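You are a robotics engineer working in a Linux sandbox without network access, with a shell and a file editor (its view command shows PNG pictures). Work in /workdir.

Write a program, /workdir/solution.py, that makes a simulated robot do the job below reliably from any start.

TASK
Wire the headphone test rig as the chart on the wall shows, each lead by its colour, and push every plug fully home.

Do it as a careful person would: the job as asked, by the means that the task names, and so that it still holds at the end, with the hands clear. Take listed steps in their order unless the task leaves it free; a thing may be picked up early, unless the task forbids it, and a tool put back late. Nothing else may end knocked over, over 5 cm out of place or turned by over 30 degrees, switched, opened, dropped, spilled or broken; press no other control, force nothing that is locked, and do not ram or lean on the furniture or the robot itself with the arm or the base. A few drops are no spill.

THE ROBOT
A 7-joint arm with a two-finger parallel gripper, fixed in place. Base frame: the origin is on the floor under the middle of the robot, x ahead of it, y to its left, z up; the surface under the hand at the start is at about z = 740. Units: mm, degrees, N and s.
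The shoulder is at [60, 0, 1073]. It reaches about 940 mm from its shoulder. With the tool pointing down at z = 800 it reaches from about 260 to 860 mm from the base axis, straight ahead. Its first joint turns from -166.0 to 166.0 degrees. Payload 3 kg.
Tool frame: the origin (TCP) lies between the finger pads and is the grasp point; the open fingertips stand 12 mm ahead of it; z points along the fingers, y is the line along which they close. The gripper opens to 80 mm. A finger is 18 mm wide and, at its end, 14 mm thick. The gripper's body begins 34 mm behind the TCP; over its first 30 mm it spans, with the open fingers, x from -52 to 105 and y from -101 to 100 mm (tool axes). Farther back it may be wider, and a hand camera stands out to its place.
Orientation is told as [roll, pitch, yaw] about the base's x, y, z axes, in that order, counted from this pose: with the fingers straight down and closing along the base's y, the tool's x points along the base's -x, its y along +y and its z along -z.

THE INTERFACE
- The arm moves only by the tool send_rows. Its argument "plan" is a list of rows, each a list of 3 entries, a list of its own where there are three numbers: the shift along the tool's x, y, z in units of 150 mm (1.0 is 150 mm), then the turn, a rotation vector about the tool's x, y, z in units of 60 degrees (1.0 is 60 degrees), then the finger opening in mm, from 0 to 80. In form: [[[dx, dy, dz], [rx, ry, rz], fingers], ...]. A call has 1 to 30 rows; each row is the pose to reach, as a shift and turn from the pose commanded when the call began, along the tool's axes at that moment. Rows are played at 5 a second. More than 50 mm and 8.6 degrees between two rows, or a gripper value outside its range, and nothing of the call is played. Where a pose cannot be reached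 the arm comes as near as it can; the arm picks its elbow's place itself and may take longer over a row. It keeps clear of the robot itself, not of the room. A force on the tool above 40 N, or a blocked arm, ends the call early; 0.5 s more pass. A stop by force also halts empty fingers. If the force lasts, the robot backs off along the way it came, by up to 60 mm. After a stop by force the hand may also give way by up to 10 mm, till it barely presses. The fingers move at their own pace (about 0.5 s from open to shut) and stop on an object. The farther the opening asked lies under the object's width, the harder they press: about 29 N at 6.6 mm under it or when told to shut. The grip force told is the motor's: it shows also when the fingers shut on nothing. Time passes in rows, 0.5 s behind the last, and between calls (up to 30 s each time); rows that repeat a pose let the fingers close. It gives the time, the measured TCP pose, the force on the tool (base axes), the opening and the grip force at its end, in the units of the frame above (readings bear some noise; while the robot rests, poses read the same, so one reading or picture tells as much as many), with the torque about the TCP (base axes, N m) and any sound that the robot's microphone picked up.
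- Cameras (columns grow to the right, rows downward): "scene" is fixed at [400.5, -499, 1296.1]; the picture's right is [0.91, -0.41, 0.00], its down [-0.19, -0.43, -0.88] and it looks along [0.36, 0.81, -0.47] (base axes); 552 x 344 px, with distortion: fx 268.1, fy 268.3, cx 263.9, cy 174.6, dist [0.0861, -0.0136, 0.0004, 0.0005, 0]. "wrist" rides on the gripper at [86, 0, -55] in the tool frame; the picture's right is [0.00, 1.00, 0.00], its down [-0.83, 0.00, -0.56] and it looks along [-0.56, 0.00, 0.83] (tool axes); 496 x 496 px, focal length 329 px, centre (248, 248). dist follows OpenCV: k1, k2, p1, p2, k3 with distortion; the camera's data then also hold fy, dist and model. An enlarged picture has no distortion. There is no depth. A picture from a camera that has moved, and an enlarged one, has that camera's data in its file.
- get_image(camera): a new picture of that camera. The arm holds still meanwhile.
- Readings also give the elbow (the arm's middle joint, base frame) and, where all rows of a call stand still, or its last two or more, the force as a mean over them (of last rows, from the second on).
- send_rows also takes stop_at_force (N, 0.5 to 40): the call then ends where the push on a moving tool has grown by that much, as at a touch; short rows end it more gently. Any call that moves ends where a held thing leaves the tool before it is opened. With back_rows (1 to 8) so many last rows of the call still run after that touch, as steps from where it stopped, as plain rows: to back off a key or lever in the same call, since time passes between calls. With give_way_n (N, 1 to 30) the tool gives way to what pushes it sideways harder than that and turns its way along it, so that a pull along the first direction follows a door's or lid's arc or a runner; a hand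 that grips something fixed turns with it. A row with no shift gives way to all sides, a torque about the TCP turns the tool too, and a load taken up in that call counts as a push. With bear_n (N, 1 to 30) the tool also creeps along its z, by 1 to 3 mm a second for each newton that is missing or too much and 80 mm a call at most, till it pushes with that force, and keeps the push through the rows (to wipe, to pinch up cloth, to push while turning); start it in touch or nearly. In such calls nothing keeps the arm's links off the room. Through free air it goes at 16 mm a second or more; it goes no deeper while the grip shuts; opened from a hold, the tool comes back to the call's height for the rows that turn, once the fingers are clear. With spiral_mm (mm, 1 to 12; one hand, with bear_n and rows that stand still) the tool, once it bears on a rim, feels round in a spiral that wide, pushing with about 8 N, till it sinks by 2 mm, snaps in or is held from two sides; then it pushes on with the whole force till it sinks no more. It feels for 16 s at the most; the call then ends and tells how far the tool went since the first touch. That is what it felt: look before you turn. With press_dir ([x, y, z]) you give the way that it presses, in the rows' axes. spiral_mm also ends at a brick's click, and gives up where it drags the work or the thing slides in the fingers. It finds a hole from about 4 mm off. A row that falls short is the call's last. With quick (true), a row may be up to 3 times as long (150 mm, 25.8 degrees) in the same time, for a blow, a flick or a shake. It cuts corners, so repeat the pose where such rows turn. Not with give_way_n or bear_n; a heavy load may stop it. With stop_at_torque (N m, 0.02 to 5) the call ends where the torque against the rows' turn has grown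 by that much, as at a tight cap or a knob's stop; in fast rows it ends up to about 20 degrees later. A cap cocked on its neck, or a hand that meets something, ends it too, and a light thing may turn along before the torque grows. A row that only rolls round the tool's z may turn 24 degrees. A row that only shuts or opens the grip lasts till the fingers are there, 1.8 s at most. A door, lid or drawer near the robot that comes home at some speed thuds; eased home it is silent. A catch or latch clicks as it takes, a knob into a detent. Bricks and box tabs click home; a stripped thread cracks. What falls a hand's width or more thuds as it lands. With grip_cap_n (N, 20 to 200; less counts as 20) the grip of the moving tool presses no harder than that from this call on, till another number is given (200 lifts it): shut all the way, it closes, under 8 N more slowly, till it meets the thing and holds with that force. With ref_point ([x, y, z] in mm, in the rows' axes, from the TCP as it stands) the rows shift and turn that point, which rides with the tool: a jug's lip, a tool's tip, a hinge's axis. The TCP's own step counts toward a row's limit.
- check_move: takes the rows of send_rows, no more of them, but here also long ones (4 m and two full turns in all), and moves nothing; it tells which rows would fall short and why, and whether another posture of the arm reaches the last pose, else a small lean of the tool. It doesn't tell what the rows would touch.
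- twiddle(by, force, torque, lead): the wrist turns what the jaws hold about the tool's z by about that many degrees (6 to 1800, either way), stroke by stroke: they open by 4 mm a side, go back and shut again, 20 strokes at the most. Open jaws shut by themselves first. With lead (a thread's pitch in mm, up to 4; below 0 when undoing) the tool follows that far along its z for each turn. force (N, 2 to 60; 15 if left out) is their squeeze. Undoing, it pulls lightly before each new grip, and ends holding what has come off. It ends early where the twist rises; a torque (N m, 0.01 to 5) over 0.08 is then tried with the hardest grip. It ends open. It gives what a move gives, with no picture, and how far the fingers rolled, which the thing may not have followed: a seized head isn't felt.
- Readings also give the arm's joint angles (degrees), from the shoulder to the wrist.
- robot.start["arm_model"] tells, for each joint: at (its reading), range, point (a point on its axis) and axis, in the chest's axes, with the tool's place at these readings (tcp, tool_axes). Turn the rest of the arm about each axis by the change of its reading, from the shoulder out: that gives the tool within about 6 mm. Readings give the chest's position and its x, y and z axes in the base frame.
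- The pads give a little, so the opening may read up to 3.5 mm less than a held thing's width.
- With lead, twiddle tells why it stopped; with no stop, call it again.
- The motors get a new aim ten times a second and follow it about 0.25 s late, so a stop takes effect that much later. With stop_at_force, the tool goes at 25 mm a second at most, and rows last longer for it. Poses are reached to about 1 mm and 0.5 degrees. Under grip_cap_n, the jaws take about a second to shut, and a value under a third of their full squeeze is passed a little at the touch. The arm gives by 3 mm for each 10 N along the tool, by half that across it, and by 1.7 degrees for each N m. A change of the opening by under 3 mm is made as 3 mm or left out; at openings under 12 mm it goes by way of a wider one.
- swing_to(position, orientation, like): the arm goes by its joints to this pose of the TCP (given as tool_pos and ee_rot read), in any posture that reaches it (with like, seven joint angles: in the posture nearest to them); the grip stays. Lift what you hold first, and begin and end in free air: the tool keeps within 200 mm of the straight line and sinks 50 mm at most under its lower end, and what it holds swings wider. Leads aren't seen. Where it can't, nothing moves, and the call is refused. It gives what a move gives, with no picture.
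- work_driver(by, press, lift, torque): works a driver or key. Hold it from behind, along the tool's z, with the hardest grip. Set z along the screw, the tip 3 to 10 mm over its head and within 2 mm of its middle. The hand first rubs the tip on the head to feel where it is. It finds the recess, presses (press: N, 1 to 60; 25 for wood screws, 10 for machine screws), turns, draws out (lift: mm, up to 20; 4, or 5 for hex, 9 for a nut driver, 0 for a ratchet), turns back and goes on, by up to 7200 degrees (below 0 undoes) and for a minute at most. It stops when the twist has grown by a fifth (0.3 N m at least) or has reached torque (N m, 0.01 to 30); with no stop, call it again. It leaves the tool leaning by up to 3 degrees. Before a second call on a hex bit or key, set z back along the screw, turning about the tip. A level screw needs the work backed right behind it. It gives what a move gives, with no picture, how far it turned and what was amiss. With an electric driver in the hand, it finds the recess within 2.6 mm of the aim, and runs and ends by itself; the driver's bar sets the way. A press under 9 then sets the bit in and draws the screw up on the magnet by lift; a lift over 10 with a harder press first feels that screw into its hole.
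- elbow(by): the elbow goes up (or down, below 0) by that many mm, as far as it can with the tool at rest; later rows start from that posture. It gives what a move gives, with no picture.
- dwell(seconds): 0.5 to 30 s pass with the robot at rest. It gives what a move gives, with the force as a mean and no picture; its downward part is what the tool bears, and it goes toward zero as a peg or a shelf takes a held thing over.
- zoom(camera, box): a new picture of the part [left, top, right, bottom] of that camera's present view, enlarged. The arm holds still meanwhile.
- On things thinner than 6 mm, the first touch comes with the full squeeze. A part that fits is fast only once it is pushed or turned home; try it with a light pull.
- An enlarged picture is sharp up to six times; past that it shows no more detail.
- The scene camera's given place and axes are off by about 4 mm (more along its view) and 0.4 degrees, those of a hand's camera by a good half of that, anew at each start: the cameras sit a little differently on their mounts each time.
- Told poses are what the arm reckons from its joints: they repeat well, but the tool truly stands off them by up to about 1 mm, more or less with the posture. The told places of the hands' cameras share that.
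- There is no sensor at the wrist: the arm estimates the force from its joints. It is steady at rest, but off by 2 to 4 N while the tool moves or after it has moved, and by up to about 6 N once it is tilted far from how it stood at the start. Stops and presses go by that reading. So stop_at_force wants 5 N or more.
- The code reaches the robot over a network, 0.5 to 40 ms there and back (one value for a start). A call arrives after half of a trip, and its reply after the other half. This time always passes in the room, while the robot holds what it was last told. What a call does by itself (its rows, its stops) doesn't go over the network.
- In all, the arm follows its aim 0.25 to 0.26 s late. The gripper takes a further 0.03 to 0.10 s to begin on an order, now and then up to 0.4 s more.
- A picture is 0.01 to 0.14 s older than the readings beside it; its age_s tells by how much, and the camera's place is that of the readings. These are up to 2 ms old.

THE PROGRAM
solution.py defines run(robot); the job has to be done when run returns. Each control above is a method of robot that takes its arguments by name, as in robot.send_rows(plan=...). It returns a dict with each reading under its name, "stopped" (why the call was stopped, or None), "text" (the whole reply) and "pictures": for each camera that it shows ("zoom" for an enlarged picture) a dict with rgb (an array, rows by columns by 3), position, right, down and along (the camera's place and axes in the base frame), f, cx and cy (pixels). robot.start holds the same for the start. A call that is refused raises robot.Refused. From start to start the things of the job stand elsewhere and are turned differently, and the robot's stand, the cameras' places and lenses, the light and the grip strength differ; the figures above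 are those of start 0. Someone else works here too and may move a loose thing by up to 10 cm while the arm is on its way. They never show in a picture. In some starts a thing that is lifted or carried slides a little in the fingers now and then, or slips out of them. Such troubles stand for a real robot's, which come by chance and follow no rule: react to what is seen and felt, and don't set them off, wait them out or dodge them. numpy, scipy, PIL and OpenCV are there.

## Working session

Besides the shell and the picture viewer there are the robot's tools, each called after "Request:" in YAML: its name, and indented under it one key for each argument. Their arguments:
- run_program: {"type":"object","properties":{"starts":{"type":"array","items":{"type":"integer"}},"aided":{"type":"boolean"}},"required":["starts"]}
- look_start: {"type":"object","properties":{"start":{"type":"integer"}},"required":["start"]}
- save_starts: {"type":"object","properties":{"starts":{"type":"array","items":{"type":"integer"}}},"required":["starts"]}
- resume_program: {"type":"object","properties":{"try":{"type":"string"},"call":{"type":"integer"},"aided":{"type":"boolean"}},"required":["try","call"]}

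Start 0 reads:
t: 0.0
tool_pos: [127.5, 474.3, 1023.3]
ee_rot: [0.0, 0.0, 0.0]
force: [0.0, 0.0, 0.0]
ft_torque: [0.0, 0.0, 0.0]
finger_gap: 79.9
grip_force: 0.1
joint angles: [77.3, -8.4, 4.5, 135.7, 0.8, 52.6, 81.3]
elbow: [61.0, 35.9, 1398.0]
chest position: [-0.0, -0.0, 1073.3]
chest axes: [[1.0, 0.0, 0.0], [0.0, 1.0, 0.0], [0.0, 0.0, 1.0]]
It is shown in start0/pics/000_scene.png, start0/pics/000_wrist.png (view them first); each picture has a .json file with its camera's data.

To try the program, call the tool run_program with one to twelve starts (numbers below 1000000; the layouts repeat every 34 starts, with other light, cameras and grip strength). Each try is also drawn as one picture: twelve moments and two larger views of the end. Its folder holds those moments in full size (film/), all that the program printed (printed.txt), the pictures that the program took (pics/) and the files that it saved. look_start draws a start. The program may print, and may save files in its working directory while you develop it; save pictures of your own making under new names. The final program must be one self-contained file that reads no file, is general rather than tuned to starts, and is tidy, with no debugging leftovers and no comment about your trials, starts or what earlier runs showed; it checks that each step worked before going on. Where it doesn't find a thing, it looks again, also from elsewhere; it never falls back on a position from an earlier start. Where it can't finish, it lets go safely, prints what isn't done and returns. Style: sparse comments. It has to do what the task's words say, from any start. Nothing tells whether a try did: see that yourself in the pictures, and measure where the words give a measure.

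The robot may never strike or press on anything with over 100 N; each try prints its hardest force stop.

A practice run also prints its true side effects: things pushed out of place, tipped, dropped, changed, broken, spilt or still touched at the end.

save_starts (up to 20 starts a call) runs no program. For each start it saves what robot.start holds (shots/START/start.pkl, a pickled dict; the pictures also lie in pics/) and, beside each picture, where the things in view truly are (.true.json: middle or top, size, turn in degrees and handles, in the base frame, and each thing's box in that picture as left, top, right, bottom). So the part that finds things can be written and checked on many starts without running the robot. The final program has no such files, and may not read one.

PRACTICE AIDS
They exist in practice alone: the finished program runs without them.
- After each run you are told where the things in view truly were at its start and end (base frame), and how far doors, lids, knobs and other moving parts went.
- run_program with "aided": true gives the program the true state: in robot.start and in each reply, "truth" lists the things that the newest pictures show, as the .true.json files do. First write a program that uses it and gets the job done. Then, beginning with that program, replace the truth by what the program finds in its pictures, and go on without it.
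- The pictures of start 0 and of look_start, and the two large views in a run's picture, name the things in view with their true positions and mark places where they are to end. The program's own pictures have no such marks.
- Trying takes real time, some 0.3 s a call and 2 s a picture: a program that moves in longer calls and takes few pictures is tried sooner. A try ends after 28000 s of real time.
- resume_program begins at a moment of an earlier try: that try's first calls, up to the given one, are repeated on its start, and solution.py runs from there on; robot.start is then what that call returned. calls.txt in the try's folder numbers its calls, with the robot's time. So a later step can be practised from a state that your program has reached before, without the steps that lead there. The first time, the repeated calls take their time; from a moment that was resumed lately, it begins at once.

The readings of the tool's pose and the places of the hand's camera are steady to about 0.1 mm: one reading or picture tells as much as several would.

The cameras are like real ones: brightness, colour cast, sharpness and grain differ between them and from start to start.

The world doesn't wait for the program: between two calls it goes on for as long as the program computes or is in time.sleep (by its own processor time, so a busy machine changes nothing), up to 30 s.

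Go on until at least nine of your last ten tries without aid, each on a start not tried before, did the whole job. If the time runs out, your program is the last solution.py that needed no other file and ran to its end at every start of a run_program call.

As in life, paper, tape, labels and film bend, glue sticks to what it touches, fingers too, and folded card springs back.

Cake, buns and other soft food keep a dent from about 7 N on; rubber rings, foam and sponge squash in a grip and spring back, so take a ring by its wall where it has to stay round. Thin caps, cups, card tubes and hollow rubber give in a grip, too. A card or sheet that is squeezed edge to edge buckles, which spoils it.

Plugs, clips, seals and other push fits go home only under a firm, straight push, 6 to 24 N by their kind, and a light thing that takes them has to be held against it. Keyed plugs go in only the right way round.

```bash
cd /workdir && ls -laR . | head -50 && cat start0/pics/*.json && nproc && free -g && python3 -c "import cv2, scipy, numpy; print(cv2.__version__, scipy.__version__, numpy.__version__)"
```

```text
.:
total 16
drwxr-xr-x  4 agent agent 4096 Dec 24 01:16 .
drwxr-xr-x 22 root  root  4096 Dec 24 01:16 ..
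drwxr-xr-x  2 agent agent 4096 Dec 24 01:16 pics
drwxr-xr-x  3 agent agent 4096 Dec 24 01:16 start0

./pics:
total 8
drwxr-xr-x 2 agent agent 4096 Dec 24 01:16 .
drwxr-xr-x 4 agent agent 4096 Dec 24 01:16 ..

./start0:
total 12
drwxr-xr-x 3 agent agent 4096 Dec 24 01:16 .
drwxr-xr-x 4 agent agent 4096 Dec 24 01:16 ..
drwxr-xr-x 2 agent agent 4096 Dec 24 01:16 pics

./start0/pics:
total 604
drwxr-xr-x 2 agent agent   4096 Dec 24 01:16 .
drwxr-xr-x 3 agent agent   4096 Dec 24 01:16 ..
-rw-r--r-- 1 agent agent    275 Jan  1  1970 000_scene.json
-rw-r--r-- 1 agent agent 263379 Jan  1  1970 000_scene.png
-rw-r--r-- 1 agent agent    192 Jan  1  1970 000_wrist.json
-rw-r--r-- 1 agent agent 334802 Jan  1  1970 000_wrist.png
{"position": [400.5, -499.0, 1296.1], "right": [0.9131, -0.4078, 0.0], "down": [-0.1901, -0.4255, -0.8847], "along": [0.3608, 0.8078, -0.4661], "f": 268.1, "cx": 263.9, "cy": 174.6, "fy": 268.3, "dist": [0.0861, -0.0136, 0.0004, 0.0005, 0], "model": "radial", "age_s": 0.122}{"position": [39.9, 475.1, 1078.2], "right": [0.0004, 1.0, 0.0008], "down": [0.8272, -0.0007, 0.5619], "along": [0.5619, 0.0004, -0.8272], "f": 328.7, "cx": 248.0, "cy": 248.0, "age_s": 0.108}2
               total        used        free      shared  buff/cache   available
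Mem:               3           0           3           0           0           3
Swap:              0           0           0
4.12.0 1.16.1 2.3.5
```

View /workdir/start0/pics/000_scene.png

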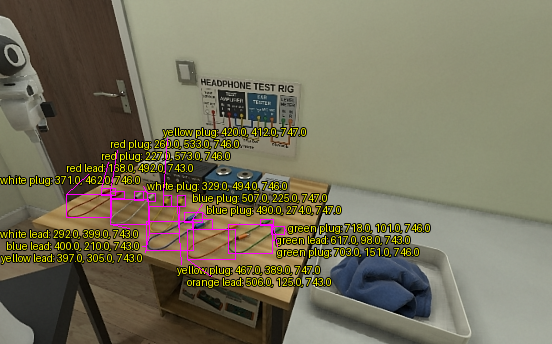

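View /workdir/start0/pics/000_wrist.png

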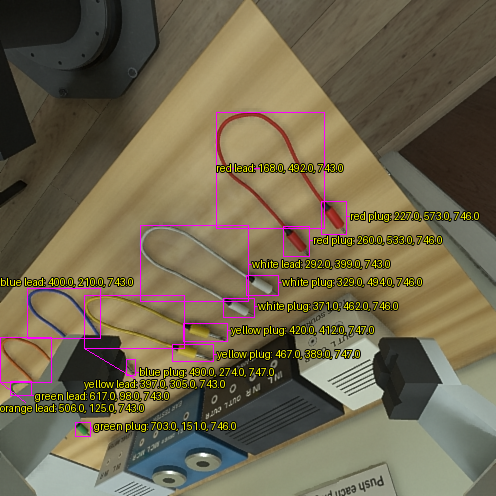

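Request:
save_starts:
  starts: [0,1,2,3,4,5,6,7,8,9,10,11]

```text
shots/0: start.pkl, pics/000_scene.true.json, pics/000_wrist.true.json
shots/1: start.pkl, pics/000_scene.true.json, pics/000_wrist.true.json
shots/2: start.pkl, pics/000_scene.true.json, pics/000_wrist.true.json
shots/3: start.pkl, pics/000_scene.true.json, pics/000_wrist.true.json
shots/4: start.pkl, pics/000_scene.true.json, pics/000_wrist.true.json
shots/5: start.pkl, pics/000_scene.true.json, pics/000_wrist.true.json
shots/6: start.pkl, pics/000_scene.true.json, pics/000_wrist.true.json
shots/7: start.pkl, pics/000_scene.true.json, pics/000_wrist.true.json
shots/8: start.pkl, pics/000_scene.true.json, pics/000_wrist.true.json
shots/9: start.pkl, pics/000_scene.true.json, pics/000_wrist.true.json
shots/10: start.pkl, pics/000_scene.true.json, pics/000_wrist.true.json
shots/11: start.pkl, pics/000_scene.true.json, pics/000_wrist.true.json
```

```bash
cd /workdir && ls -R shots/0 && python3 -c "
import json,pickle
for n in ['scene','wrist']:
    d=json.load(open(f'shots/0/pics/000_{n}.true.json'))
    print(n, type(d))
    if isinstance(d,dict):
        for k,v in d.items():
            if isinstance(v,list):
                print(k)
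                for x in v: print('  ',x)
            else: print(k,v)
    else:
        for x in d: print(x)
s=pickle.load(open('shots/0/start.pkl','rb'))
for k,v in s.items():
    if k!='pictures': print(k,v)
    else:
        for c,p in v.items(): print(c,{a:(b if a!='rgb' else b.shape) for a,b in p.items()})
"
```

```text
shots/0:
pics
start.pkl

shots/0/pics:
000_scene.json
000_scene.png
000_scene.true.json
000_wrist.json
000_wrist.png
000_wrist.true.json
scene <class 'dict'>
time_s 0.0
things
   {'name': 'white lead', 'centre': [292.0, 399.0, 743.0], 'corners': [[243.0, 365.0, 742.0], [273.0, 342.0, 742.0], [357.0, 443.0, 746.0], [315.0, 474.0, 746.0]], 'top_z': 746.0, 'box': [110, 199, 148, 224]}
   {'name': 'white plug', 'centre': [329.0, 494.0, 746.0], 'size': [12.0, 12.0, 52.0], 'yaw': -37.0, 'tilt': 90, 'foot_top_z': [740.0, 752.0], 'box': [134, 191, 143, 200]}
   {'name': 'white plug', 'centre': [371.0, 462.0, 746.0], 'size': [12.0, 12.0, 52.0], 'yaw': -37.0, 'tilt': 90, 'foot_top_z': [740.0, 752.0], 'box': [147, 193, 155, 201]}
   {'name': 'red lead', 'centre': [168.0, 492.0, 743.0], 'corners': [[140.0, 442.0, 742.0], [241.0, 518.0, 746.0], [208.0, 558.0, 746.0], [115.0, 479.0, 742.0]], 'top_z': 746.0, 'box': [66, 194, 111, 217]}
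   {'name': 'red plug', 'centre': [227.0, 573.0, 746.0], 'size': [12.0, 12.0, 52.0], 'yaw': -51.0, 'tilt': 90, 'foot_top_z': [740.0, 752.0], 'box': [101, 188, 115, 195]}
   {'name': 'red plug', 'centre': [260.0, 533.0, 746.0], 'size': [12.0, 12.0, 52.0], 'yaw': -51.0, 'tilt': 90, 'foot_top_z': [740.0, 752.0], 'box': [110, 191, 124, 198]}
   {'name': 'blue lead', 'centre': [400.0, 210.0, 743.0], 'corners': [[358.0, 171.0, 742.0], [477.0, 214.0, 747.0], [460.0, 262.0, 747.0], [346.0, 215.0, 742.0]], 'top_z': 747.0, 'box': [146, 221, 193, 250]}
   {'name': 'blue plug', 'centre': [490.0, 274.0, 747.0], 'size': [14.0, 14.0, 68.0], 'yaw': -67.0, 'tilt': 90, 'foot_top_z': [740.0, 754.0], 'box': [184, 212, 202, 222]}
   {'name': 'blue plug', 'centre': [507.0, 225.0, 747.0], 'size': [14.0, 14.0, 68.0], 'yaw': -71.0, 'tilt': 90, 'foot_top_z': [740.0, 754.0], 'box': [192, 219, 212, 229]}
   {'name': 'yellow lead', 'centre': [397.0, 305.0, 743.0], 'corners': [[355.0, 268.0, 742.0], [388.0, 246.0, 742.0], [453.0, 360.0, 747.0], [406.0, 383.0, 747.0]], 'top_z': 747.0, 'box': [149, 206, 179, 233]}
   {'name': 'yellow plug', 'centre': [420.0, 412.0, 747.0], 'size': [14.0, 14.0, 68.0], 'yaw': -26.0, 'tilt': 90, 'foot_top_z': [740.0, 754.0], 'box': [163, 195, 171, 206]}
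   {'name': 'yellow plug', 'centre': [467.0, 389.0, 747.0], 'size': [14.0, 14.0, 68.0], 'yaw': -26.0, 'tilt': 90, 'foot_top_z': [740.0, 754.0], 'box': [177, 195, 185, 206]}
   {'name': 'green lead', 'centre': [617.0, 98.0, 743.0], 'corners': [[572.0, 61.0, 742.0], [695.0, 94.0, 746.0], [680.0, 145.0, 746.0], [557.0, 100.0, 742.0]], 'top_z': 746.0, 'box': [228, 224, 272, 253]}
   {'name': 'green plug', 'centre': [703.0, 151.0, 746.0], 'size': [12.0, 12.0, 52.0], 'yaw': -74.0, 'tilt': 90, 'foot_top_z': [740.0, 752.0], 'box': [260, 219, 273, 225]}
   {'name': 'green plug', 'centre': [718.0, 101.0, 746.0], 'size': [12.0, 12.0, 52.0], 'yaw': -74.0, 'tilt': 90, 'foot_top_z': [740.0, 752.0], 'box': [271, 226, 284, 234]}
   {'name': 'orange lead', 'centre': [506.0, 125.0, 743.0], 'corners': [[453.0, 95.0, 742.0], [584.0, 112.0, 747.0], [572.0, 167.0, 746.0], [448.0, 131.0, 742.0]], 'top_z': 747.0, 'box': [187, 229, 235, 259]}
wrist <class 'dict'>
time_s 0.0
things
   {'name': 'white lead', 'centre': [292.0, 399.0, 743.0], 'corners': [[243.0, 365.0, 742.0], [273.0, 342.0, 742.0], [357.0, 443.0, 746.0], [315.0, 474.0, 746.0]], 'top_z': 746.0, 'box': [140, 225, 248, 301]}
   {'name': 'white plug', 'centre': [329.0, 494.0, 746.0], 'size': [12.0, 12.0, 52.0], 'yaw': -37.0, 'tilt': 90, 'foot_top_z': [740.0, 752.0], 'box': [246, 275, 278, 295]}
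   {'name': 'white plug', 'centre': [371.0, 462.0, 746.0], 'size': [12.0, 12.0, 52.0], 'yaw': -37.0, 'tilt': 90, 'foot_top_z': [740.0, 752.0], 'box': [223, 298, 254, 317]}
   {'name': 'red lead', 'centre': [168.0, 492.0, 743.0], 'corners': [[140.0, 442.0, 742.0], [241.0, 518.0, 746.0], [208.0, 558.0, 746.0], [115.0, 479.0, 742.0]], 'top_z': 746.0, 'box': [216, 112, 324, 228]}
   {'name': 'red plug', 'centre': [227.0, 573.0, 746.0], 'size': [12.0, 12.0, 52.0], 'yaw': -51.0, 'tilt': 90, 'foot_top_z': [740.0, 752.0], 'box': [321, 201, 346, 234]}
   {'name': 'red plug', 'centre': [260.0, 533.0, 746.0], 'size': [12.0, 12.0, 52.0], 'yaw': -51.0, 'tilt': 90, 'foot_top_z': [740.0, 752.0], 'box': [283, 226, 309, 256]}
   {'name': 'blue lead', 'centre': [400.0, 210.0, 743.0], 'corners': [[358.0, 171.0, 742.0], [477.0, 214.0, 747.0], [460.0, 262.0, 747.0], [346.0, 215.0, 742.0]], 'top_z': 747.0, 'box': [27, 288, 100, 338]}
   {'name': 'blue plug', 'centre': [490.0, 274.0, 747.0], 'size': [14.0, 14.0, 68.0], 'yaw': -67.0, 'tilt': 90, 'foot_top_z': [740.0, 754.0], 'box': [126, 359, 135, 375]}
   {'name': 'blue plug', 'centre': [507.0, 225.0, 747.0], 'size': [14.0, 14.0, 68.0], 'yaw': -71.0, 'tilt': 90, 'foot_top_z': [740.0, 754.0]}
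   {'name': 'yellow lead', 'centre': [397.0, 305.0, 743.0], 'corners': [[355.0, 268.0, 742.0], [388.0, 246.0, 742.0], [453.0, 360.0, 747.0], [406.0, 383.0, 747.0]], 'top_z': 747.0, 'box': [84, 295, 184, 348]}
   {'name': 'yellow plug', 'centre': [420.0, 412.0, 747.0], 'size': [14.0, 14.0, 68.0], 'yaw': -26.0, 'tilt': 90, 'foot_top_z': [740.0, 754.0], 'box': [183, 323, 227, 341]}
   {'name': 'yellow plug', 'centre': [467.0, 389.0, 747.0], 'size': [14.0, 14.0, 68.0], 'yaw': -26.0, 'tilt': 90, 'foot_top_z': [740.0, 754.0], 'box': [172, 344, 213, 361]}
   {'name': 'green lead', 'centre': [617.0, 98.0, 743.0], 'corners': [[572.0, 61.0, 742.0], [695.0, 94.0, 746.0], [680.0, 145.0, 746.0], [557.0, 100.0, 742.0]], 'top_z': 746.0, 'box': [10, 381, 31, 395]}
   {'name': 'green plug', 'centre': [703.0, 151.0, 746.0], 'size': [12.0, 12.0, 52.0], 'yaw': -74.0, 'tilt': 90, 'foot_top_z': [740.0, 752.0], 'box': [75, 422, 90, 436]}
   {'name': 'green plug', 'centre': [718.0, 101.0, 746.0], 'size': [12.0, 12.0, 52.0], 'yaw': -74.0, 'tilt': 90, 'foot_top_z': [740.0, 752.0]}
   {'name': 'orange lead', 'centre': [506.0, 125.0, 743.0], 'corners': [[453.0, 95.0, 742.0], [584.0, 112.0, 747.0], [572.0, 167.0, 746.0], [448.0, 131.0, 742.0]], 'top_z': 747.0, 'box': [0, 337, 51, 382]}
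stopped None
text t: 0.0
tool_pos: [127.5, 474.3, 1023.3]
ee_rot: [0.0, 0.0, 0.0]
force: [0.0, 0.0, 0.0]
ft_torque: [0.0, 0.0, 0.0]
finger_gap: 79.9
grip_force: 0.1
joint angles: [77.3, -8.4, 4.5, 135.7, 0.8, 52.6, 81.3]
elbow: [61.0, 35.9, 1398.0]
chest position: [-0.0, -0.0, 1073.3]
chest axes: [[1.0, 0.0, 0.0], [0.0, 1.0, 0.0], [0.0, 0.0, 1.0]]
t 0.0
tool_pos [127.5, 474.3, 1023.3]
ee_rot [0.0, 0.0, 0.0]
force [0.0, 0.0, 0.0]
ft_torque [0.0, 0.0, 0.0]
finger_gap 79.9
grip_force 0.1
joint angles [77.3, -8.4, 4.5, 135.7, 0.8, 52.6, 81.3]
elbow [61.0, 35.9, 1398.0]
chest position [-0.0, -0.0, 1073.3]
chest axes [[1.0, 0.0, 0.0], [0.0, 1.0, 0.0], [0.0, 0.0, 1.0]]
scene {'position': array([ 400.5, -499. , 1296.1]), 'right': array([ 0.9131, -0.4078,  0.    ]), 'down': array([-0.1901, -0.4255, -0.8847]), 'along': array([ 0.3608,  0.8078, -0.4661]), 'f': 268.1, 'cx': 263.9, 'cy': 174.6, 'fy': 268.3, 'dist': array([ 0.0861, -0.0136,  0.0004,  0.0005,  0.    ]), 'model': 'radial', 'age_s': 0.122, 'rgb': (344, 552, 3)}
wrist {'position': array([  39.9,  475.1, 1078.2]), 'right': array([4.e-04, 1.e+00, 8.e-04]), 'down': array([ 8.272e-01, -7.000e-04,  5.619e-01]), 'along': array([ 5.619e-01,  4.000e-04, -8.272e-01]), 'f': 328.7, 'cx': 248.0, 'cy': 248.0, 'age_s': 0.108, 'rgb': (496, 496, 3)}
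arm_model {'at': [77.31, -8.41, 4.53, 135.73, 0.82, 52.62, 81.31], 'range': [[-164.0, 164.0], [-99.0, 99.0], [-164.0, 164.0], [6.0, 174.0], [-164.0, 164.0], [-33.0, 179.0], [-209.0, 119.0]], 'point': [[60.0, 0.0, 0.0], [60.0, 0.0, 0.0], [49.8, -45.1, 312.6], [61.4, 35.7, 324.6], [114.0, 387.1, 157.3], [114.0, 387.1, 157.3], [127.3, 474.2, 50.3]], 'axis': [[0.0, 0.0, 1.0], [-0.9756, 0.2196, 0.0], [-0.0321, -0.1427, 0.9892], [-0.9897, 0.1427, -0.0116], [0.1204, 0.7859, -0.6066], [-0.9885, 0.1513, -0.0002], [0.0003, 0.0006, -1.0]], 'slides': [False, False, False, False, False, False, False], 'tcp': [127.4, 474.2, -49.7], 'tool_axes': [[-1.0, 0.0001, -0.0003], [0.0001, 1.0, 0.0006], [0.0003, 0.0006, -1.0]]}
```

```bash
cd /workdir && mkdir -p view && python3 -c "
import pickle,numpy as np,cv2
from PIL import Image
S=[pickle.load(open(f'shots/{i}/start.pkl','rb')) for i in range(12)]
for s in S: print(s['tool_pos'],s['ee_rot'],s['pictures']['scene']['position'],s['pictures']['scene']['rgb'].shape,s['pictures']['scene']['f'],s['pictures']['wrist']['rgb'].shape,s['pictures']['wrist']['f'], s.get('chest position'))
ims=[cv2.resize(s['pictures']['scene']['rgb'],(552,344)) for s in S]
Image.fromarray(np.vstack([np.hstack(ims[i:i+3]) for i in range(0,12,3)])).save('view/scenes.png')
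ims=[cv2.resize(s['pictures']['wrist']['rgb'],(496,496)) for s in S]
Image.fromarray(np.vstack([np.hstack(ims[i:i+4]) for i in range(0,12,4)])).save('view/wrists.png')
"
```

```text
[127.5, 474.3, 1023.3] [0.0, 0.0, 0.0] [ 400.5 -499.  1296.1] (344, 552, 3) 268.1 (496, 496, 3) 328.7 [-0.0, -0.0, 1073.3]
[423.5, 358.7, 1077.0] [0.0, 0.0, 0.0] [ 399.7 -649.1 1455.8] (344, 552, 3) 252.4 (496, 496, 3) 328.7 [-0.2, 0.0, 1073.2]
[469.0, 291.5, 1023.9] [-0.1, 0.0, 0.0] [ 220.7  649.7 1295.6] (344, 552, 3) 208.4 (496, 496, 3) 328.7 [0.1, 0.2, 1072.8]
[381.9, 109.7, 1067.4] [0.0, -0.1, -0.1] [ 399.7  499.6 1455.5] (344, 552, 3) 217.2 (496, 496, 3) 328.7 [0.1, -0.1, 1073.2]
[456.8, 37.2, 1011.2] [0.0, 0.0, 0.0] [ 220.4  649.2 1455.7] (344, 552, 3) 241.2 (496, 496, 3) 328.7 [0.1, -0.1, 1073.1]
[473.3, 96.5, 1042.7] [0.0, 0.0, -0.1] [  50.2  649.1 1295.7] (344, 552, 3) 202.7 (496, 496, 3) 328.7 [0.1, 0.0, 1073.1]
[452.7, 165.8, 1057.4] [0.0, 0.0, 0.0] [ 220.5 -497.4 1453.5] (344, 552, 3) 216.1 (496, 496, 3) 328.7 [0.1, -0.0, 1072.9]
[276.4, -381.3, 1107.1] [0.1, 0.1, 0.2] [  50.   498.9 1456. ] (344, 552, 3) 231.0 (496, 496, 3) 328.7 [0.1, -0.0, 1072.9]
[466.3, 194.0, 1018.1] [0.0, 0.0, 0.0] [ 400.   649.3 1455.6] (344, 552, 3) 237.2 (496, 496, 3) 328.7 [-0.0, 0.0, 1073.0]
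[381.3, 307.6, 1061.2] [0.1, 0.0, -0.1] [ 400.7 -499.2 1296.1] (344, 552, 3) 225.3 (496, 496, 3) 328.7 [0.0, 0.0, 1073.2]
[450.1, -148.8, 1112.2] [-0.1, 0.0, 0.1] [  50.9 -649.1 1456.3] (344, 552, 3) 257.0 (496, 496, 3) 328.7 [-0.1, -0.1, 1073.0]
[554.4, 64.3, 1024.0] [0.0, 0.0, 0.0] [  51.  -499.7 1295.9] (344, 552, 3) 201.4 (496, 496, 3) 328.7 [-0.0, -0.0, 1073.0]
```

View /workdir/view/scenes.png

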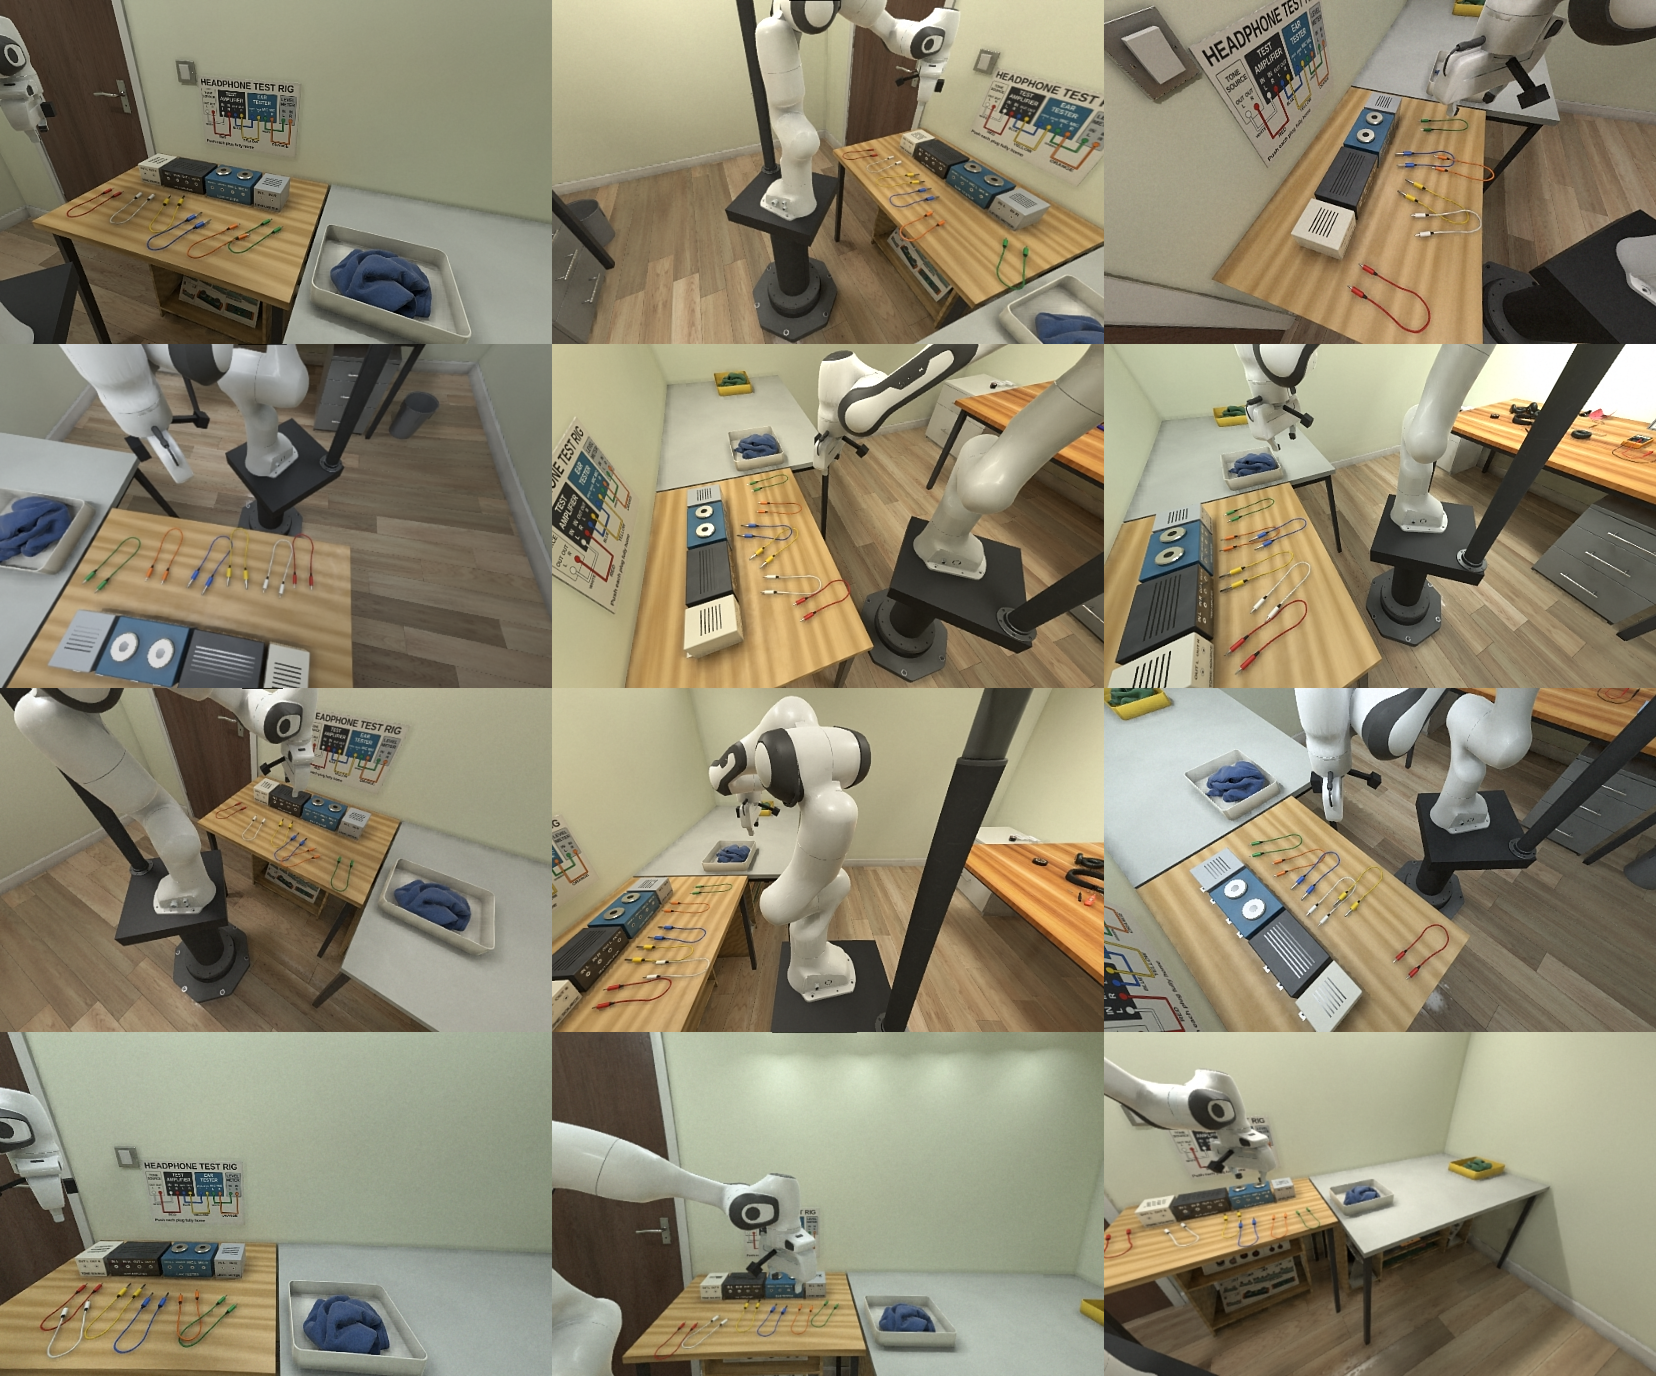

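View /workdir/view/wrists.png

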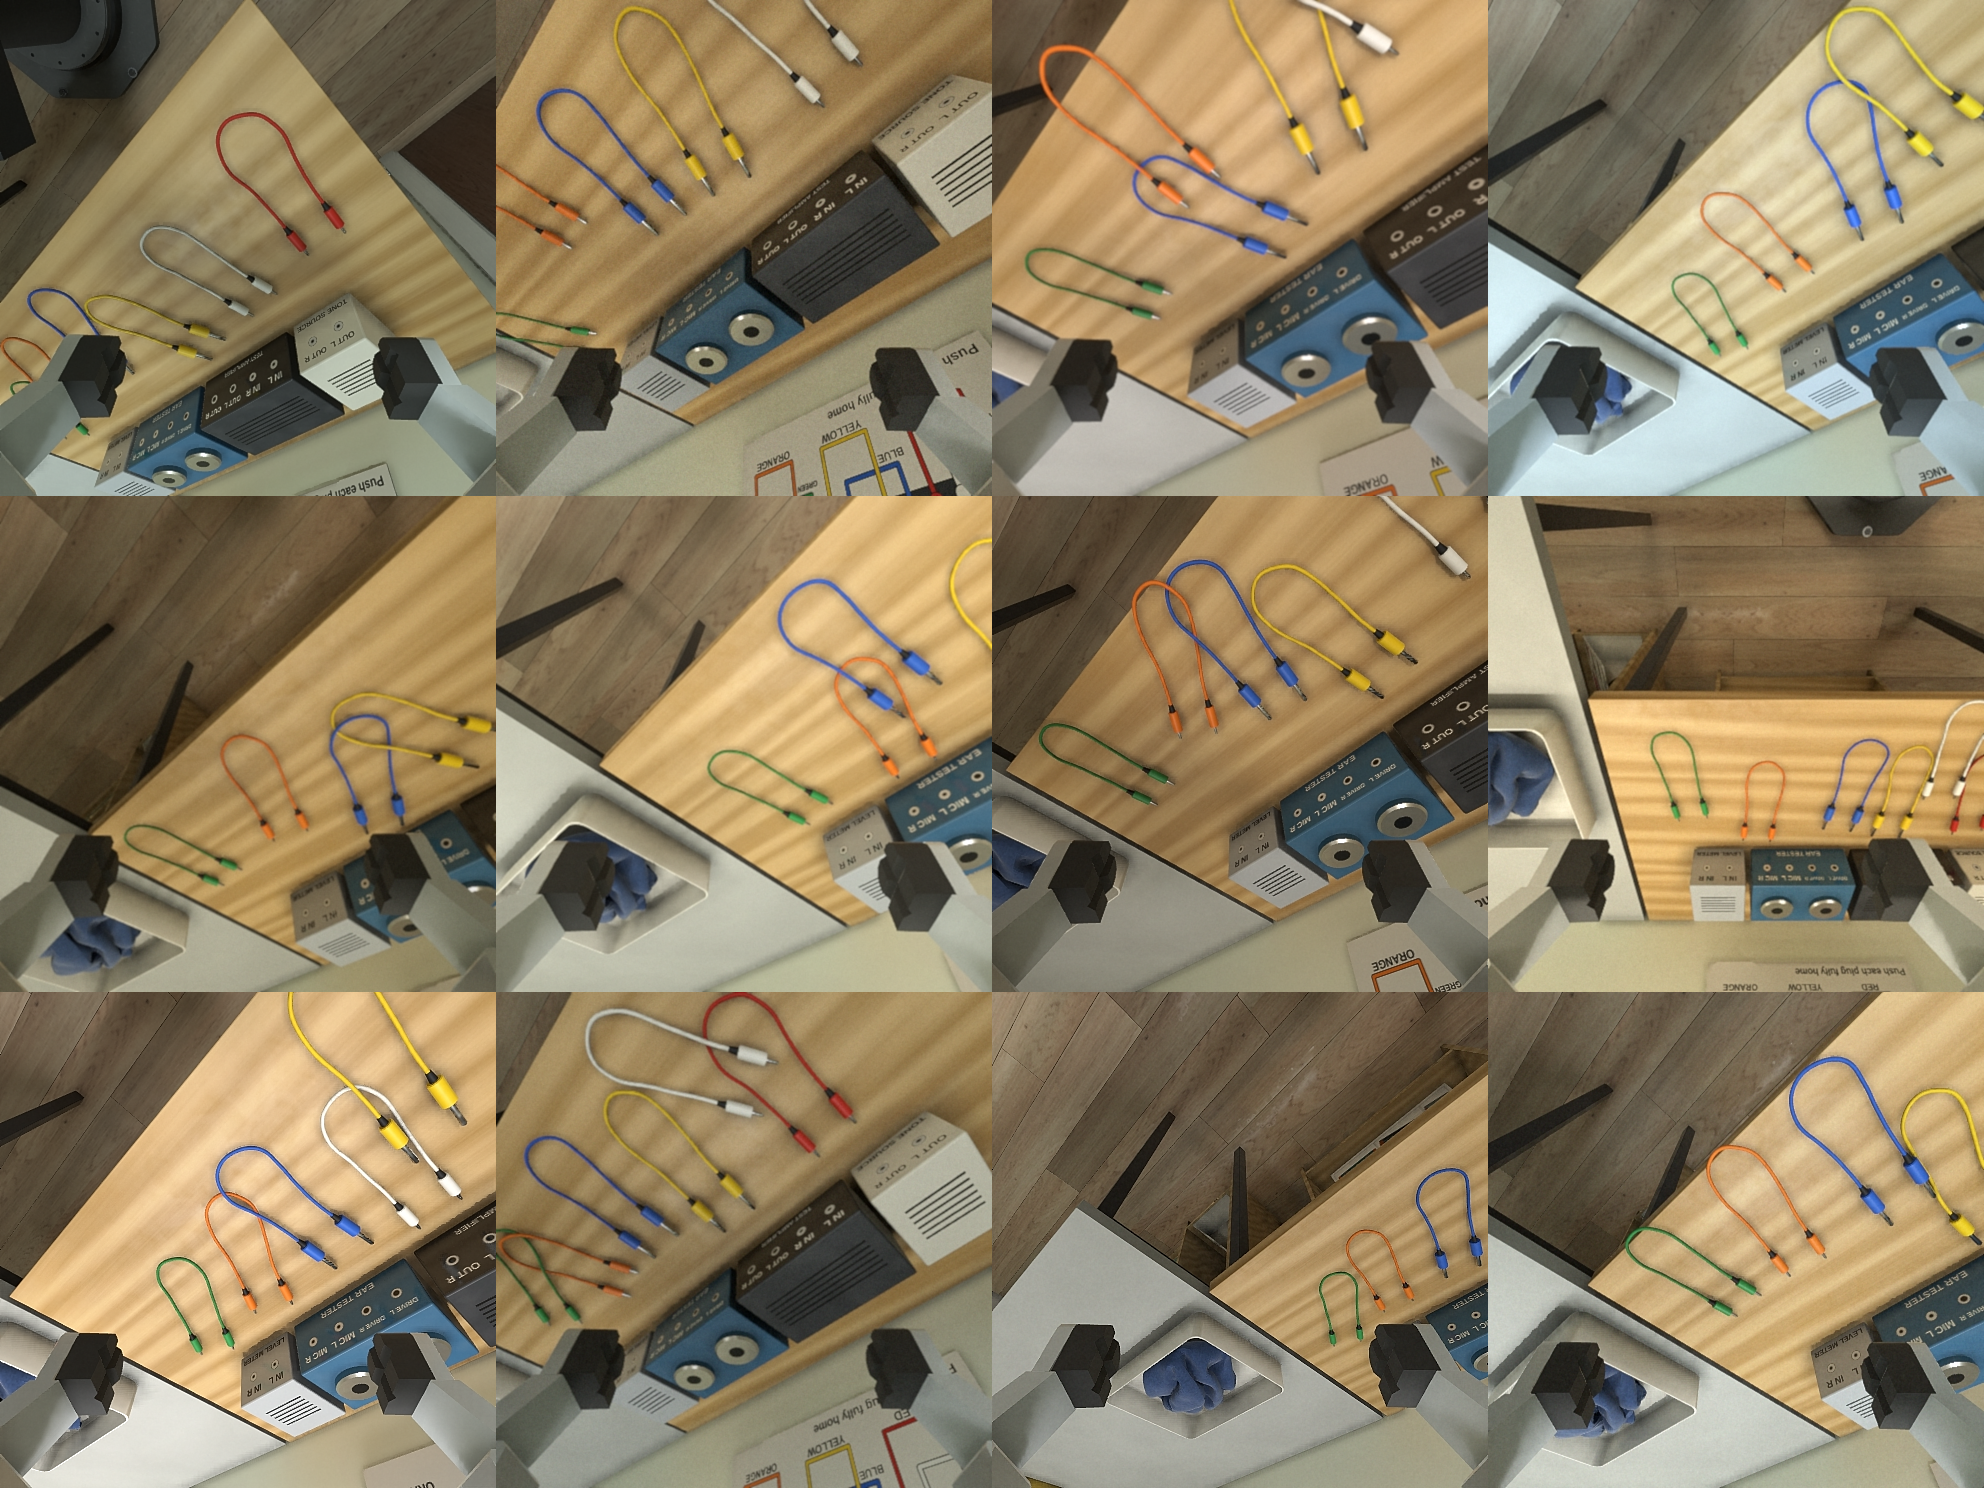

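Request:
save_starts:
  starts: [12,13,14,15,16,17,18,19,20,21,22,23]

```text
shots/12: start.pkl, pics/000_scene.true.json, pics/000_wrist.true.json
shots/13: start.pkl, pics/000_scene.true.json, pics/000_wrist.true.json
shots/14: start.pkl, pics/000_scene.true.json, pics/000_wrist.true.json
shots/15: start.pkl, pics/000_scene.true.json, pics/000_wrist.true.json
shots/16: start.pkl, pics/000_scene.true.json, pics/000_wrist.true.json
shots/17: start.pkl, pics/000_scene.true.json, pics/000_wrist.true.json
shots/18: start.pkl, pics/000_scene.true.json, pics/000_wrist.true.json
shots/19: start.pkl, pics/000_scene.true.json, pics/000_wrist.true.json
shots/20: start.pkl, pics/000_scene.true.json, pics/000_wrist.true.json
shots/21: start.pkl, pics/000_scene.true.json, pics/000_wrist.true.json
shots/22: start.pkl, pics/000_scene.true.json, pics/000_wrist.true.json
shots/23: start.pkl, pics/000_scene.true.json, pics/000_wrist.true.json
```

Request:
look_start:
  start: 2

```text
t: 0.0
tool_pos: [469.0, 291.5, 1023.9]
ee_rot: [-0.1, 0.0, 0.0]
force: [0.0, 0.0, 0.0]
ft_torque: [0.0, 0.0, 0.0]
finger_gap: 80.0
grip_force: 0.0
joint angles: [35.4, -4.5, 0.1, 131.2, 0.0, 53.4, 35.5]
elbow: [107.0, 33.2, 1395.1]
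chest position: [0.1, 0.2, 1072.8]
chest axes: [[1.0, 0.0, 0.0], [0.0, 1.0, 0.0], [0.0, 0.0, 1.0]]
pictures: runs/003_start2/pics/000_scene.png, runs/003_start2/pics/000_wrist.png
```

```bash
cd /workdir && python3 -c "
import pickle,numpy as np,cv2,json
from PIL import Image
S=[pickle.load(open(f'shots/{i}/start.pkl','rb')) for i in range(12,24)]
for s in S: print(s['tool_pos'],s['ee_rot'],s['pictures']['scene']['position'],s['pictures']['scene']['f'],s['joint angles'])
ims=[cv2.resize(s['pictures']['scene']['rgb'],(552,344)) for s in S]
Image.fromarray(np.vstack([np.hstack(ims[i:i+3]) for i in range(0,12,3)])).save('view/scenes2.png')
names=set()
for i in range(24):
  for n in ['scene','wrist']:
    d=json.load(open(f'shots/{i}/pics/000_{n}.true.json'))
    for t in d['things']: names.add(t['name'])
print(names)
"
```

```text
[326.7, 365.5, 1085.7] [0.0, 0.0, 0.0] [ 400.8 -649.1 1456.2] 209.2 [57.2, -17.0, -3.1, 134.9, -1.0, 62.2, 54.7]
[250.9, 344.6, 1030.3] [0.0, 0.1, 0.0] [ 400.7 -649.3 1455.9] 203.9 [59.8, -24.0, 1.1, 149.9, 0.6, 54.2, 60.5]
[526.1, -74.0, 1045.8] [0.0, 0.0, 0.0] [ 220.5 -499.5 1455.6] 245.0 [4.6, -11.6, -13.2, 135.2, -3.1, 56.1, -6.6]
[339.8, 400.1, 1051.4] [-0.1, 0.0, -0.1] [ 400.6  649.4 1295.8] 180.2 [55.0, -8.8, 0.1, 131.7, 0.0, 57.2, 55.1]
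[436.5, 211.7, 1086.1] [0.0, 0.0, 0.0] [ 220.2 -499.  1296. ] 276.5 [28.2, -20.7, 1.0, 138.3, 0.4, 62.4, 29.0]
[421.0, 239.7, 1076.7] [0.0, 0.1, -0.2] [ 220.2 -499.  1295.9] 263.5 [33.3, -19.9, 0.3, 139.0, 0.1, 61.1, 33.7]
[234.2, 491.5, 1084.0] [0.0, 0.0, 0.1] [ 400.1 -649.1 1455.8] 246.1 [69.1, -5.0, 1.4, 122.4, 0.1, 62.5, 70.3]
[433.0, 159.6, 1019.8] [-0.1, 0.0, -0.1] [  50.8  499.9 1295.7] 255.9 [23.2, -21.0, 0.0, 148.9, -0.1, 52.1, 23.3]
[399.4, 275.8, 1032.5] [0.0, 0.0, 0.1] [ 220.7 -499.2 1456. ] 237.9 [38.9, -16.3, 0.2, 142.5, 0.1, 53.8, 39.0]
[500.0, -123.5, 1066.4] [0.0, 0.0, 0.0] [ 220.8  649.5 1295.9] 198.5 [-0.7, -15.7, -14.3, 136.0, -4.4, 59.2, -12.2]
[433.6, 217.5, 1061.0] [0.0, 0.1, -0.1] [  50.7  649.4 1455.8] 224.5 [28.5, -19.2, 1.6, 140.7, 0.7, 58.5, 29.8]
[506.7, 23.6, 1099.4] [0.0, 0.0, -0.1] [  51.  -649.5 1456. ] 198.4 [2.8, -18.5, 0.2, 134.3, 0.1, 64.3, 3.1]
{'red plug', 'green plug', 'orange lead', 'yellow lead', 'blue lead', 'green lead', 'orange plug', 'white plug', 'white lead', 'red lead', 'yellow plug', 'blue plug'}
```

View /workdir/view/scenes2.png

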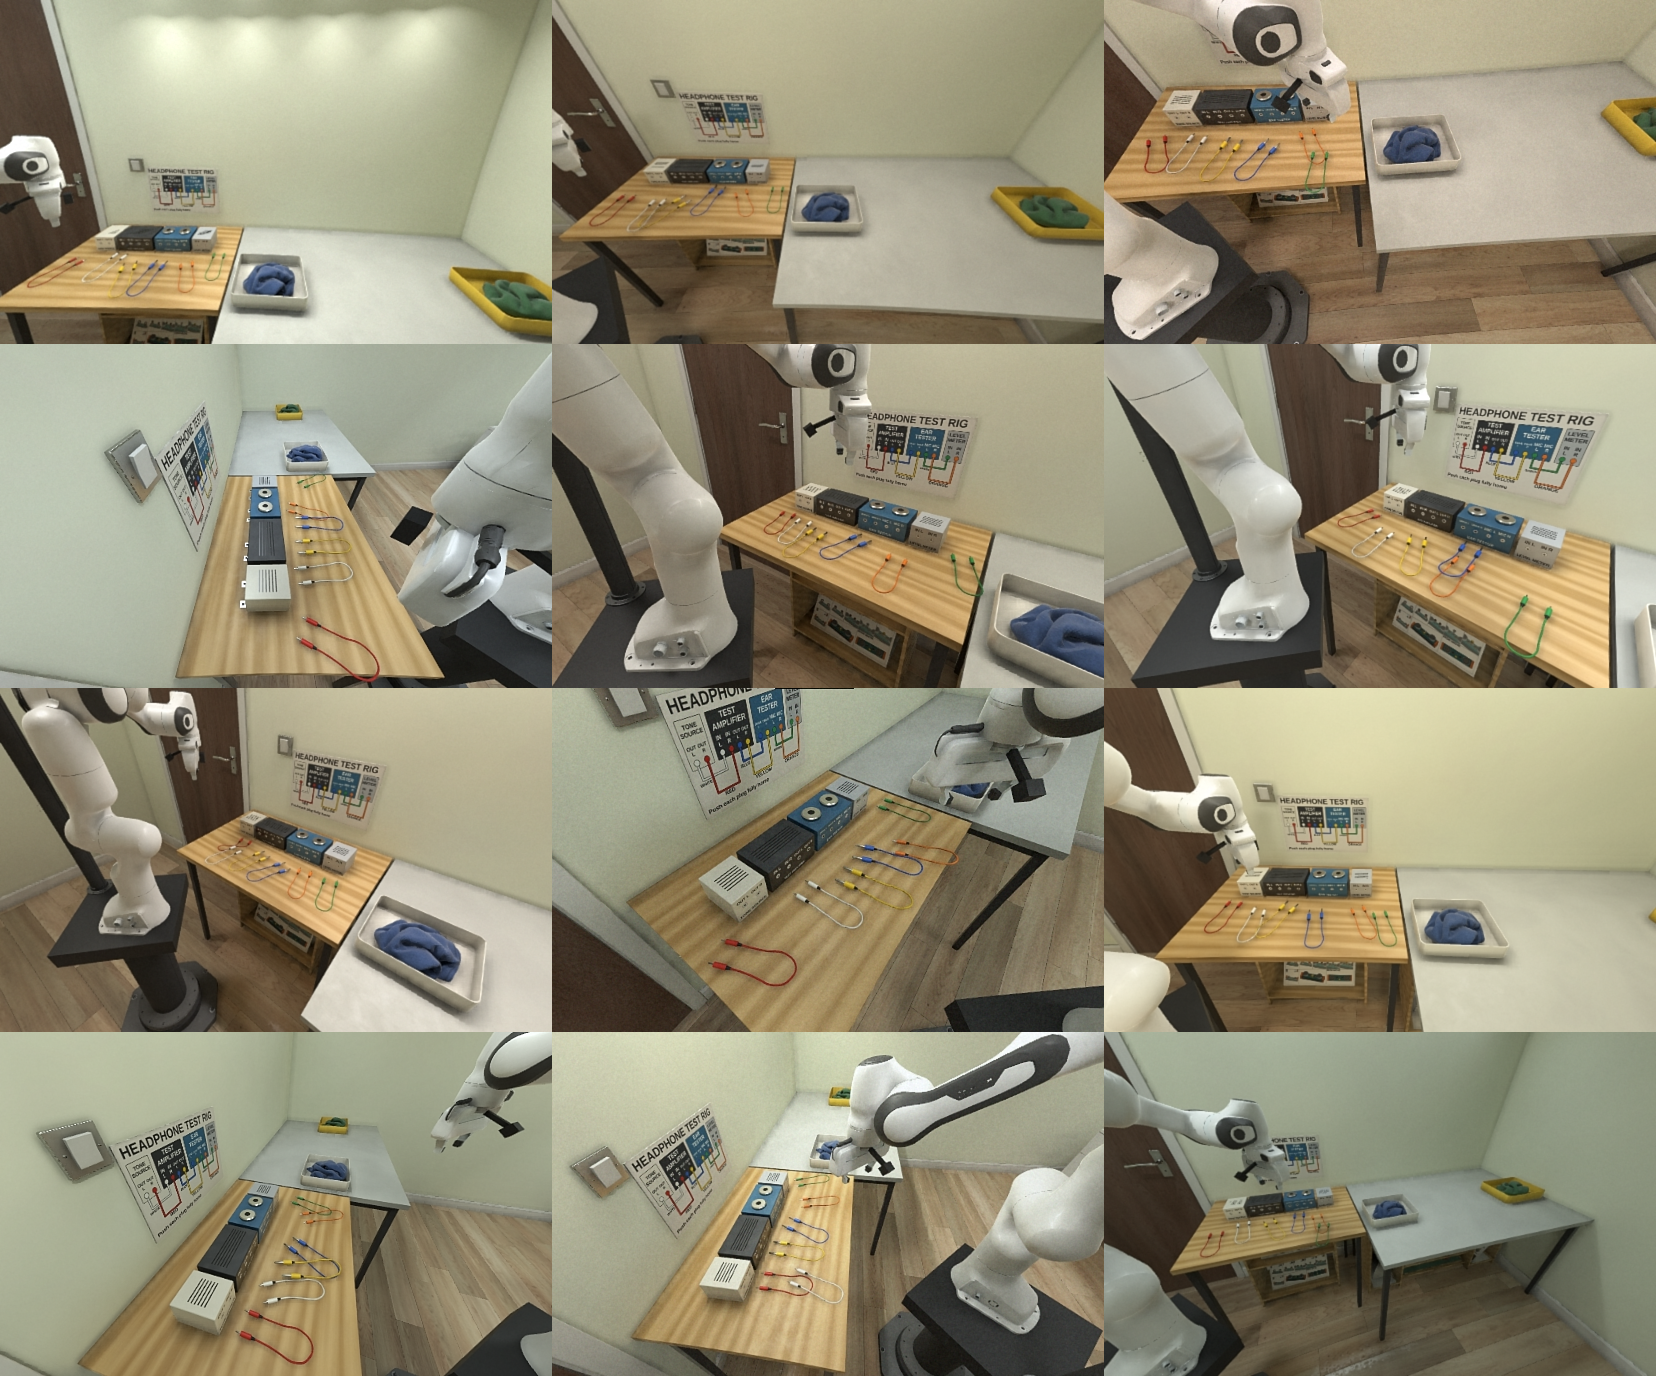

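View /workdir/runs/003_start2/pics/000_scene.png

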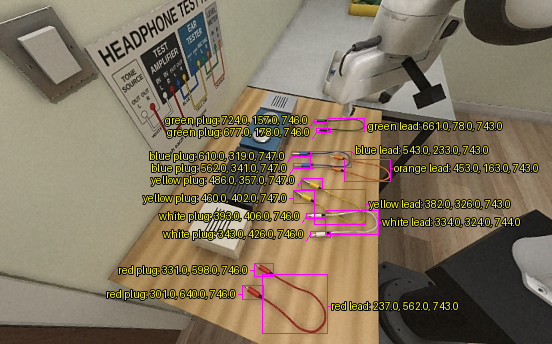

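```bash
cd /workdir && cat > util.py <<'EOF'
import numpy as np, cv2, json, pickle
from PIL import Image
def load(path):
    p=json.load(open(path.replace('.png','.json')))
    for k in ('position','right','down','along'): p[k]=np.array(p[k],float)
    p['rgb']=np.array(Image.open(path).convert('RGB'))
    return p
def ray(p,u,v):
    x=(u-p['cx'])/p['f'];y=(v-p['cy'])/p.get('fy',p['f'])
    return p['along']+x*p['right']+y*p['down']
def onz(p,u,v,z):
    r=ray(p,u,v);return p['position']+r*(z-p['position'][2])/r[2]
def montage(ims,cols,path,size=None):
    if size: ims=[cv2.resize(i,size,interpolation=cv2.INTER_AREA if i.shape[1]>size[0] else cv2.INTER_CUBIC) for i in ims]
    h=max(i.shape[0] for i in ims);w=max(i.shape[1] for i in ims)
    rows=-(-len(ims)//cols)
    o=np.zeros((rows*h,cols*w,3),np.uint8)
    for k,i in enumerate(ims):
        if i.ndim==2: i=np.dstack([i]*3)
        o[k//cols*h:k//cols*h+i.shape[0],k%cols*w:k%cols*w+i.shape[1]]=i
    Image.fromarray(o).save(path)
EOF
python3 -c "
from util import *
p=load('shots/0/pics/000_wrist.png')
for u,v in [(247,0),(0,330),(496,300),(349,291),(293,330),(204,384),(496,365),(230,475)]: print((u,v),onz(p,u,v,740).round(0))
"

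```

```text
(247, 0) [ 23. 475. 740.]
(0, 330) [418. 104. 740.]
(496, 300) [358. 821. 740.]
(349, 291) [341. 613. 740.]
(293, 330) [418. 543. 740.]
(204, 384) [554. 399. 740.]
(496, 365) [502. 882. 740.]
(230, 475) [912. 433. 740.]
```

```bash
cd /workdir && cat > base.py <<'EOF'
import numpy as np
import cv2
from scipy.spatial.transform import Rotation as Rot

R0 = np.diag([-1.0, 1.0, -1.0])


def rpy(roll, pitch, yaw):
    return Rot.from_euler('xyz', [roll, pitch, yaw], degrees=True).as_matrix() @ R0


class Arm:
    def __init__(self, robot):
        self.robot = robot
        self.gap = 80.0
        self.read(robot.start)
        self.p, self.R = self.pos.copy(), self.rot.copy()

    def read(self, r):
        self.last = r
        self.pos = np.array(r['tool_pos'], float)
        self.rot = rpy(*r['ee_rot'])

    def move(self, p=None, R=None, gap=None, step=40.0, turn=8.0, hold=0, **kw):
        p = self.p if p is None else np.asarray(p, float)
        R = self.R if R is None else R
        self.gap = self.gap if gap is None else gap
        d = self.R.T @ (p - self.p)
        w = Rot.from_matrix(self.R.T @ R).as_rotvec(degrees=True)
        n = int(max(1, np.ceil(np.linalg.norm(d) / step), np.ceil(np.linalg.norm(w) / turn)))
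        ks = [(k + 1) / n for k in range(n)] + [1.0] * hold
        plan = [[(d * k / 150).tolist(), (w * k / 60).tolist(), float(self.gap)] for k in ks]
        r = self.robot.send_rows(plan=plan, **kw)
        self.read(r)
        if r['stopped']:
            self.p, self.R = self.pos.copy(), self.rot.copy()
        else:
            self.p, self.R = p.copy(), R.copy()
        return r
EOF
cat base.py > solution.py; cat >> solution.py <<'EOF'

def run(robot):
    a = Arm(robot)
    n = np.array([np.cos(np.radians(45)), np.sin(np.radians(45)), 0]); l = np.array([-n[1], n[0], 0]); z = np.array([0, 0, 1.0])
    def P(f, s, h): return n * f + l * s + z * h
    r = a.move(P(560, -100, 1100), rpy(0, 0, 45)); print(r['text'], list(r['pictures']))
    r = robot.get_image(camera='wrist'); print(r['text'], list(r['pictures']), list(r))
    r = a.move(P(560, -100, 1100), rpy(0, 25, 45)); print(r['text'])
    robot.get_image(camera='wrist')
    r = a.move(P(640, -100, 1100), rpy(0, -55, 45)); print(r['text'])
    robot.get_image(camera='wrist')
    r = robot.zoom(camera='wrist', box=[60, 60, 436, 436]); print(r['text'], {k: (v if k != 'rgb' else v.shape) for k, v in r['pictures']['zoom'].items()})
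    r = a.move(P(600, -100, 900), rpy(0, 0, 45)); print(r['text'])
    robot.get_image(camera='wrist')
    for s in (100, -30, -160, -290):
        r = a.move(P(620, s, 800), rpy(0, 0, 45)); print(r['text'])
        robot.get_image(camera='wrist')
    robot.zoom(camera='wrist', box=[148, 148, 348, 348])
    r = a.move(gap=12); print(r['text'])
    robot.get_image(camera='wrist')
    robot.zoom(camera='wrist', box=[168, 280, 328, 440])
    robot.get_image(camera='scene')
    r = robot.zoom(camera='scene', box=[180, 120, 320, 230]); print(r['text'], {k: (v if k != 'rgb' else v.shape) for k, v in r['pictures']['zoom'].items()})
EOF
```

```text
(no output)
```

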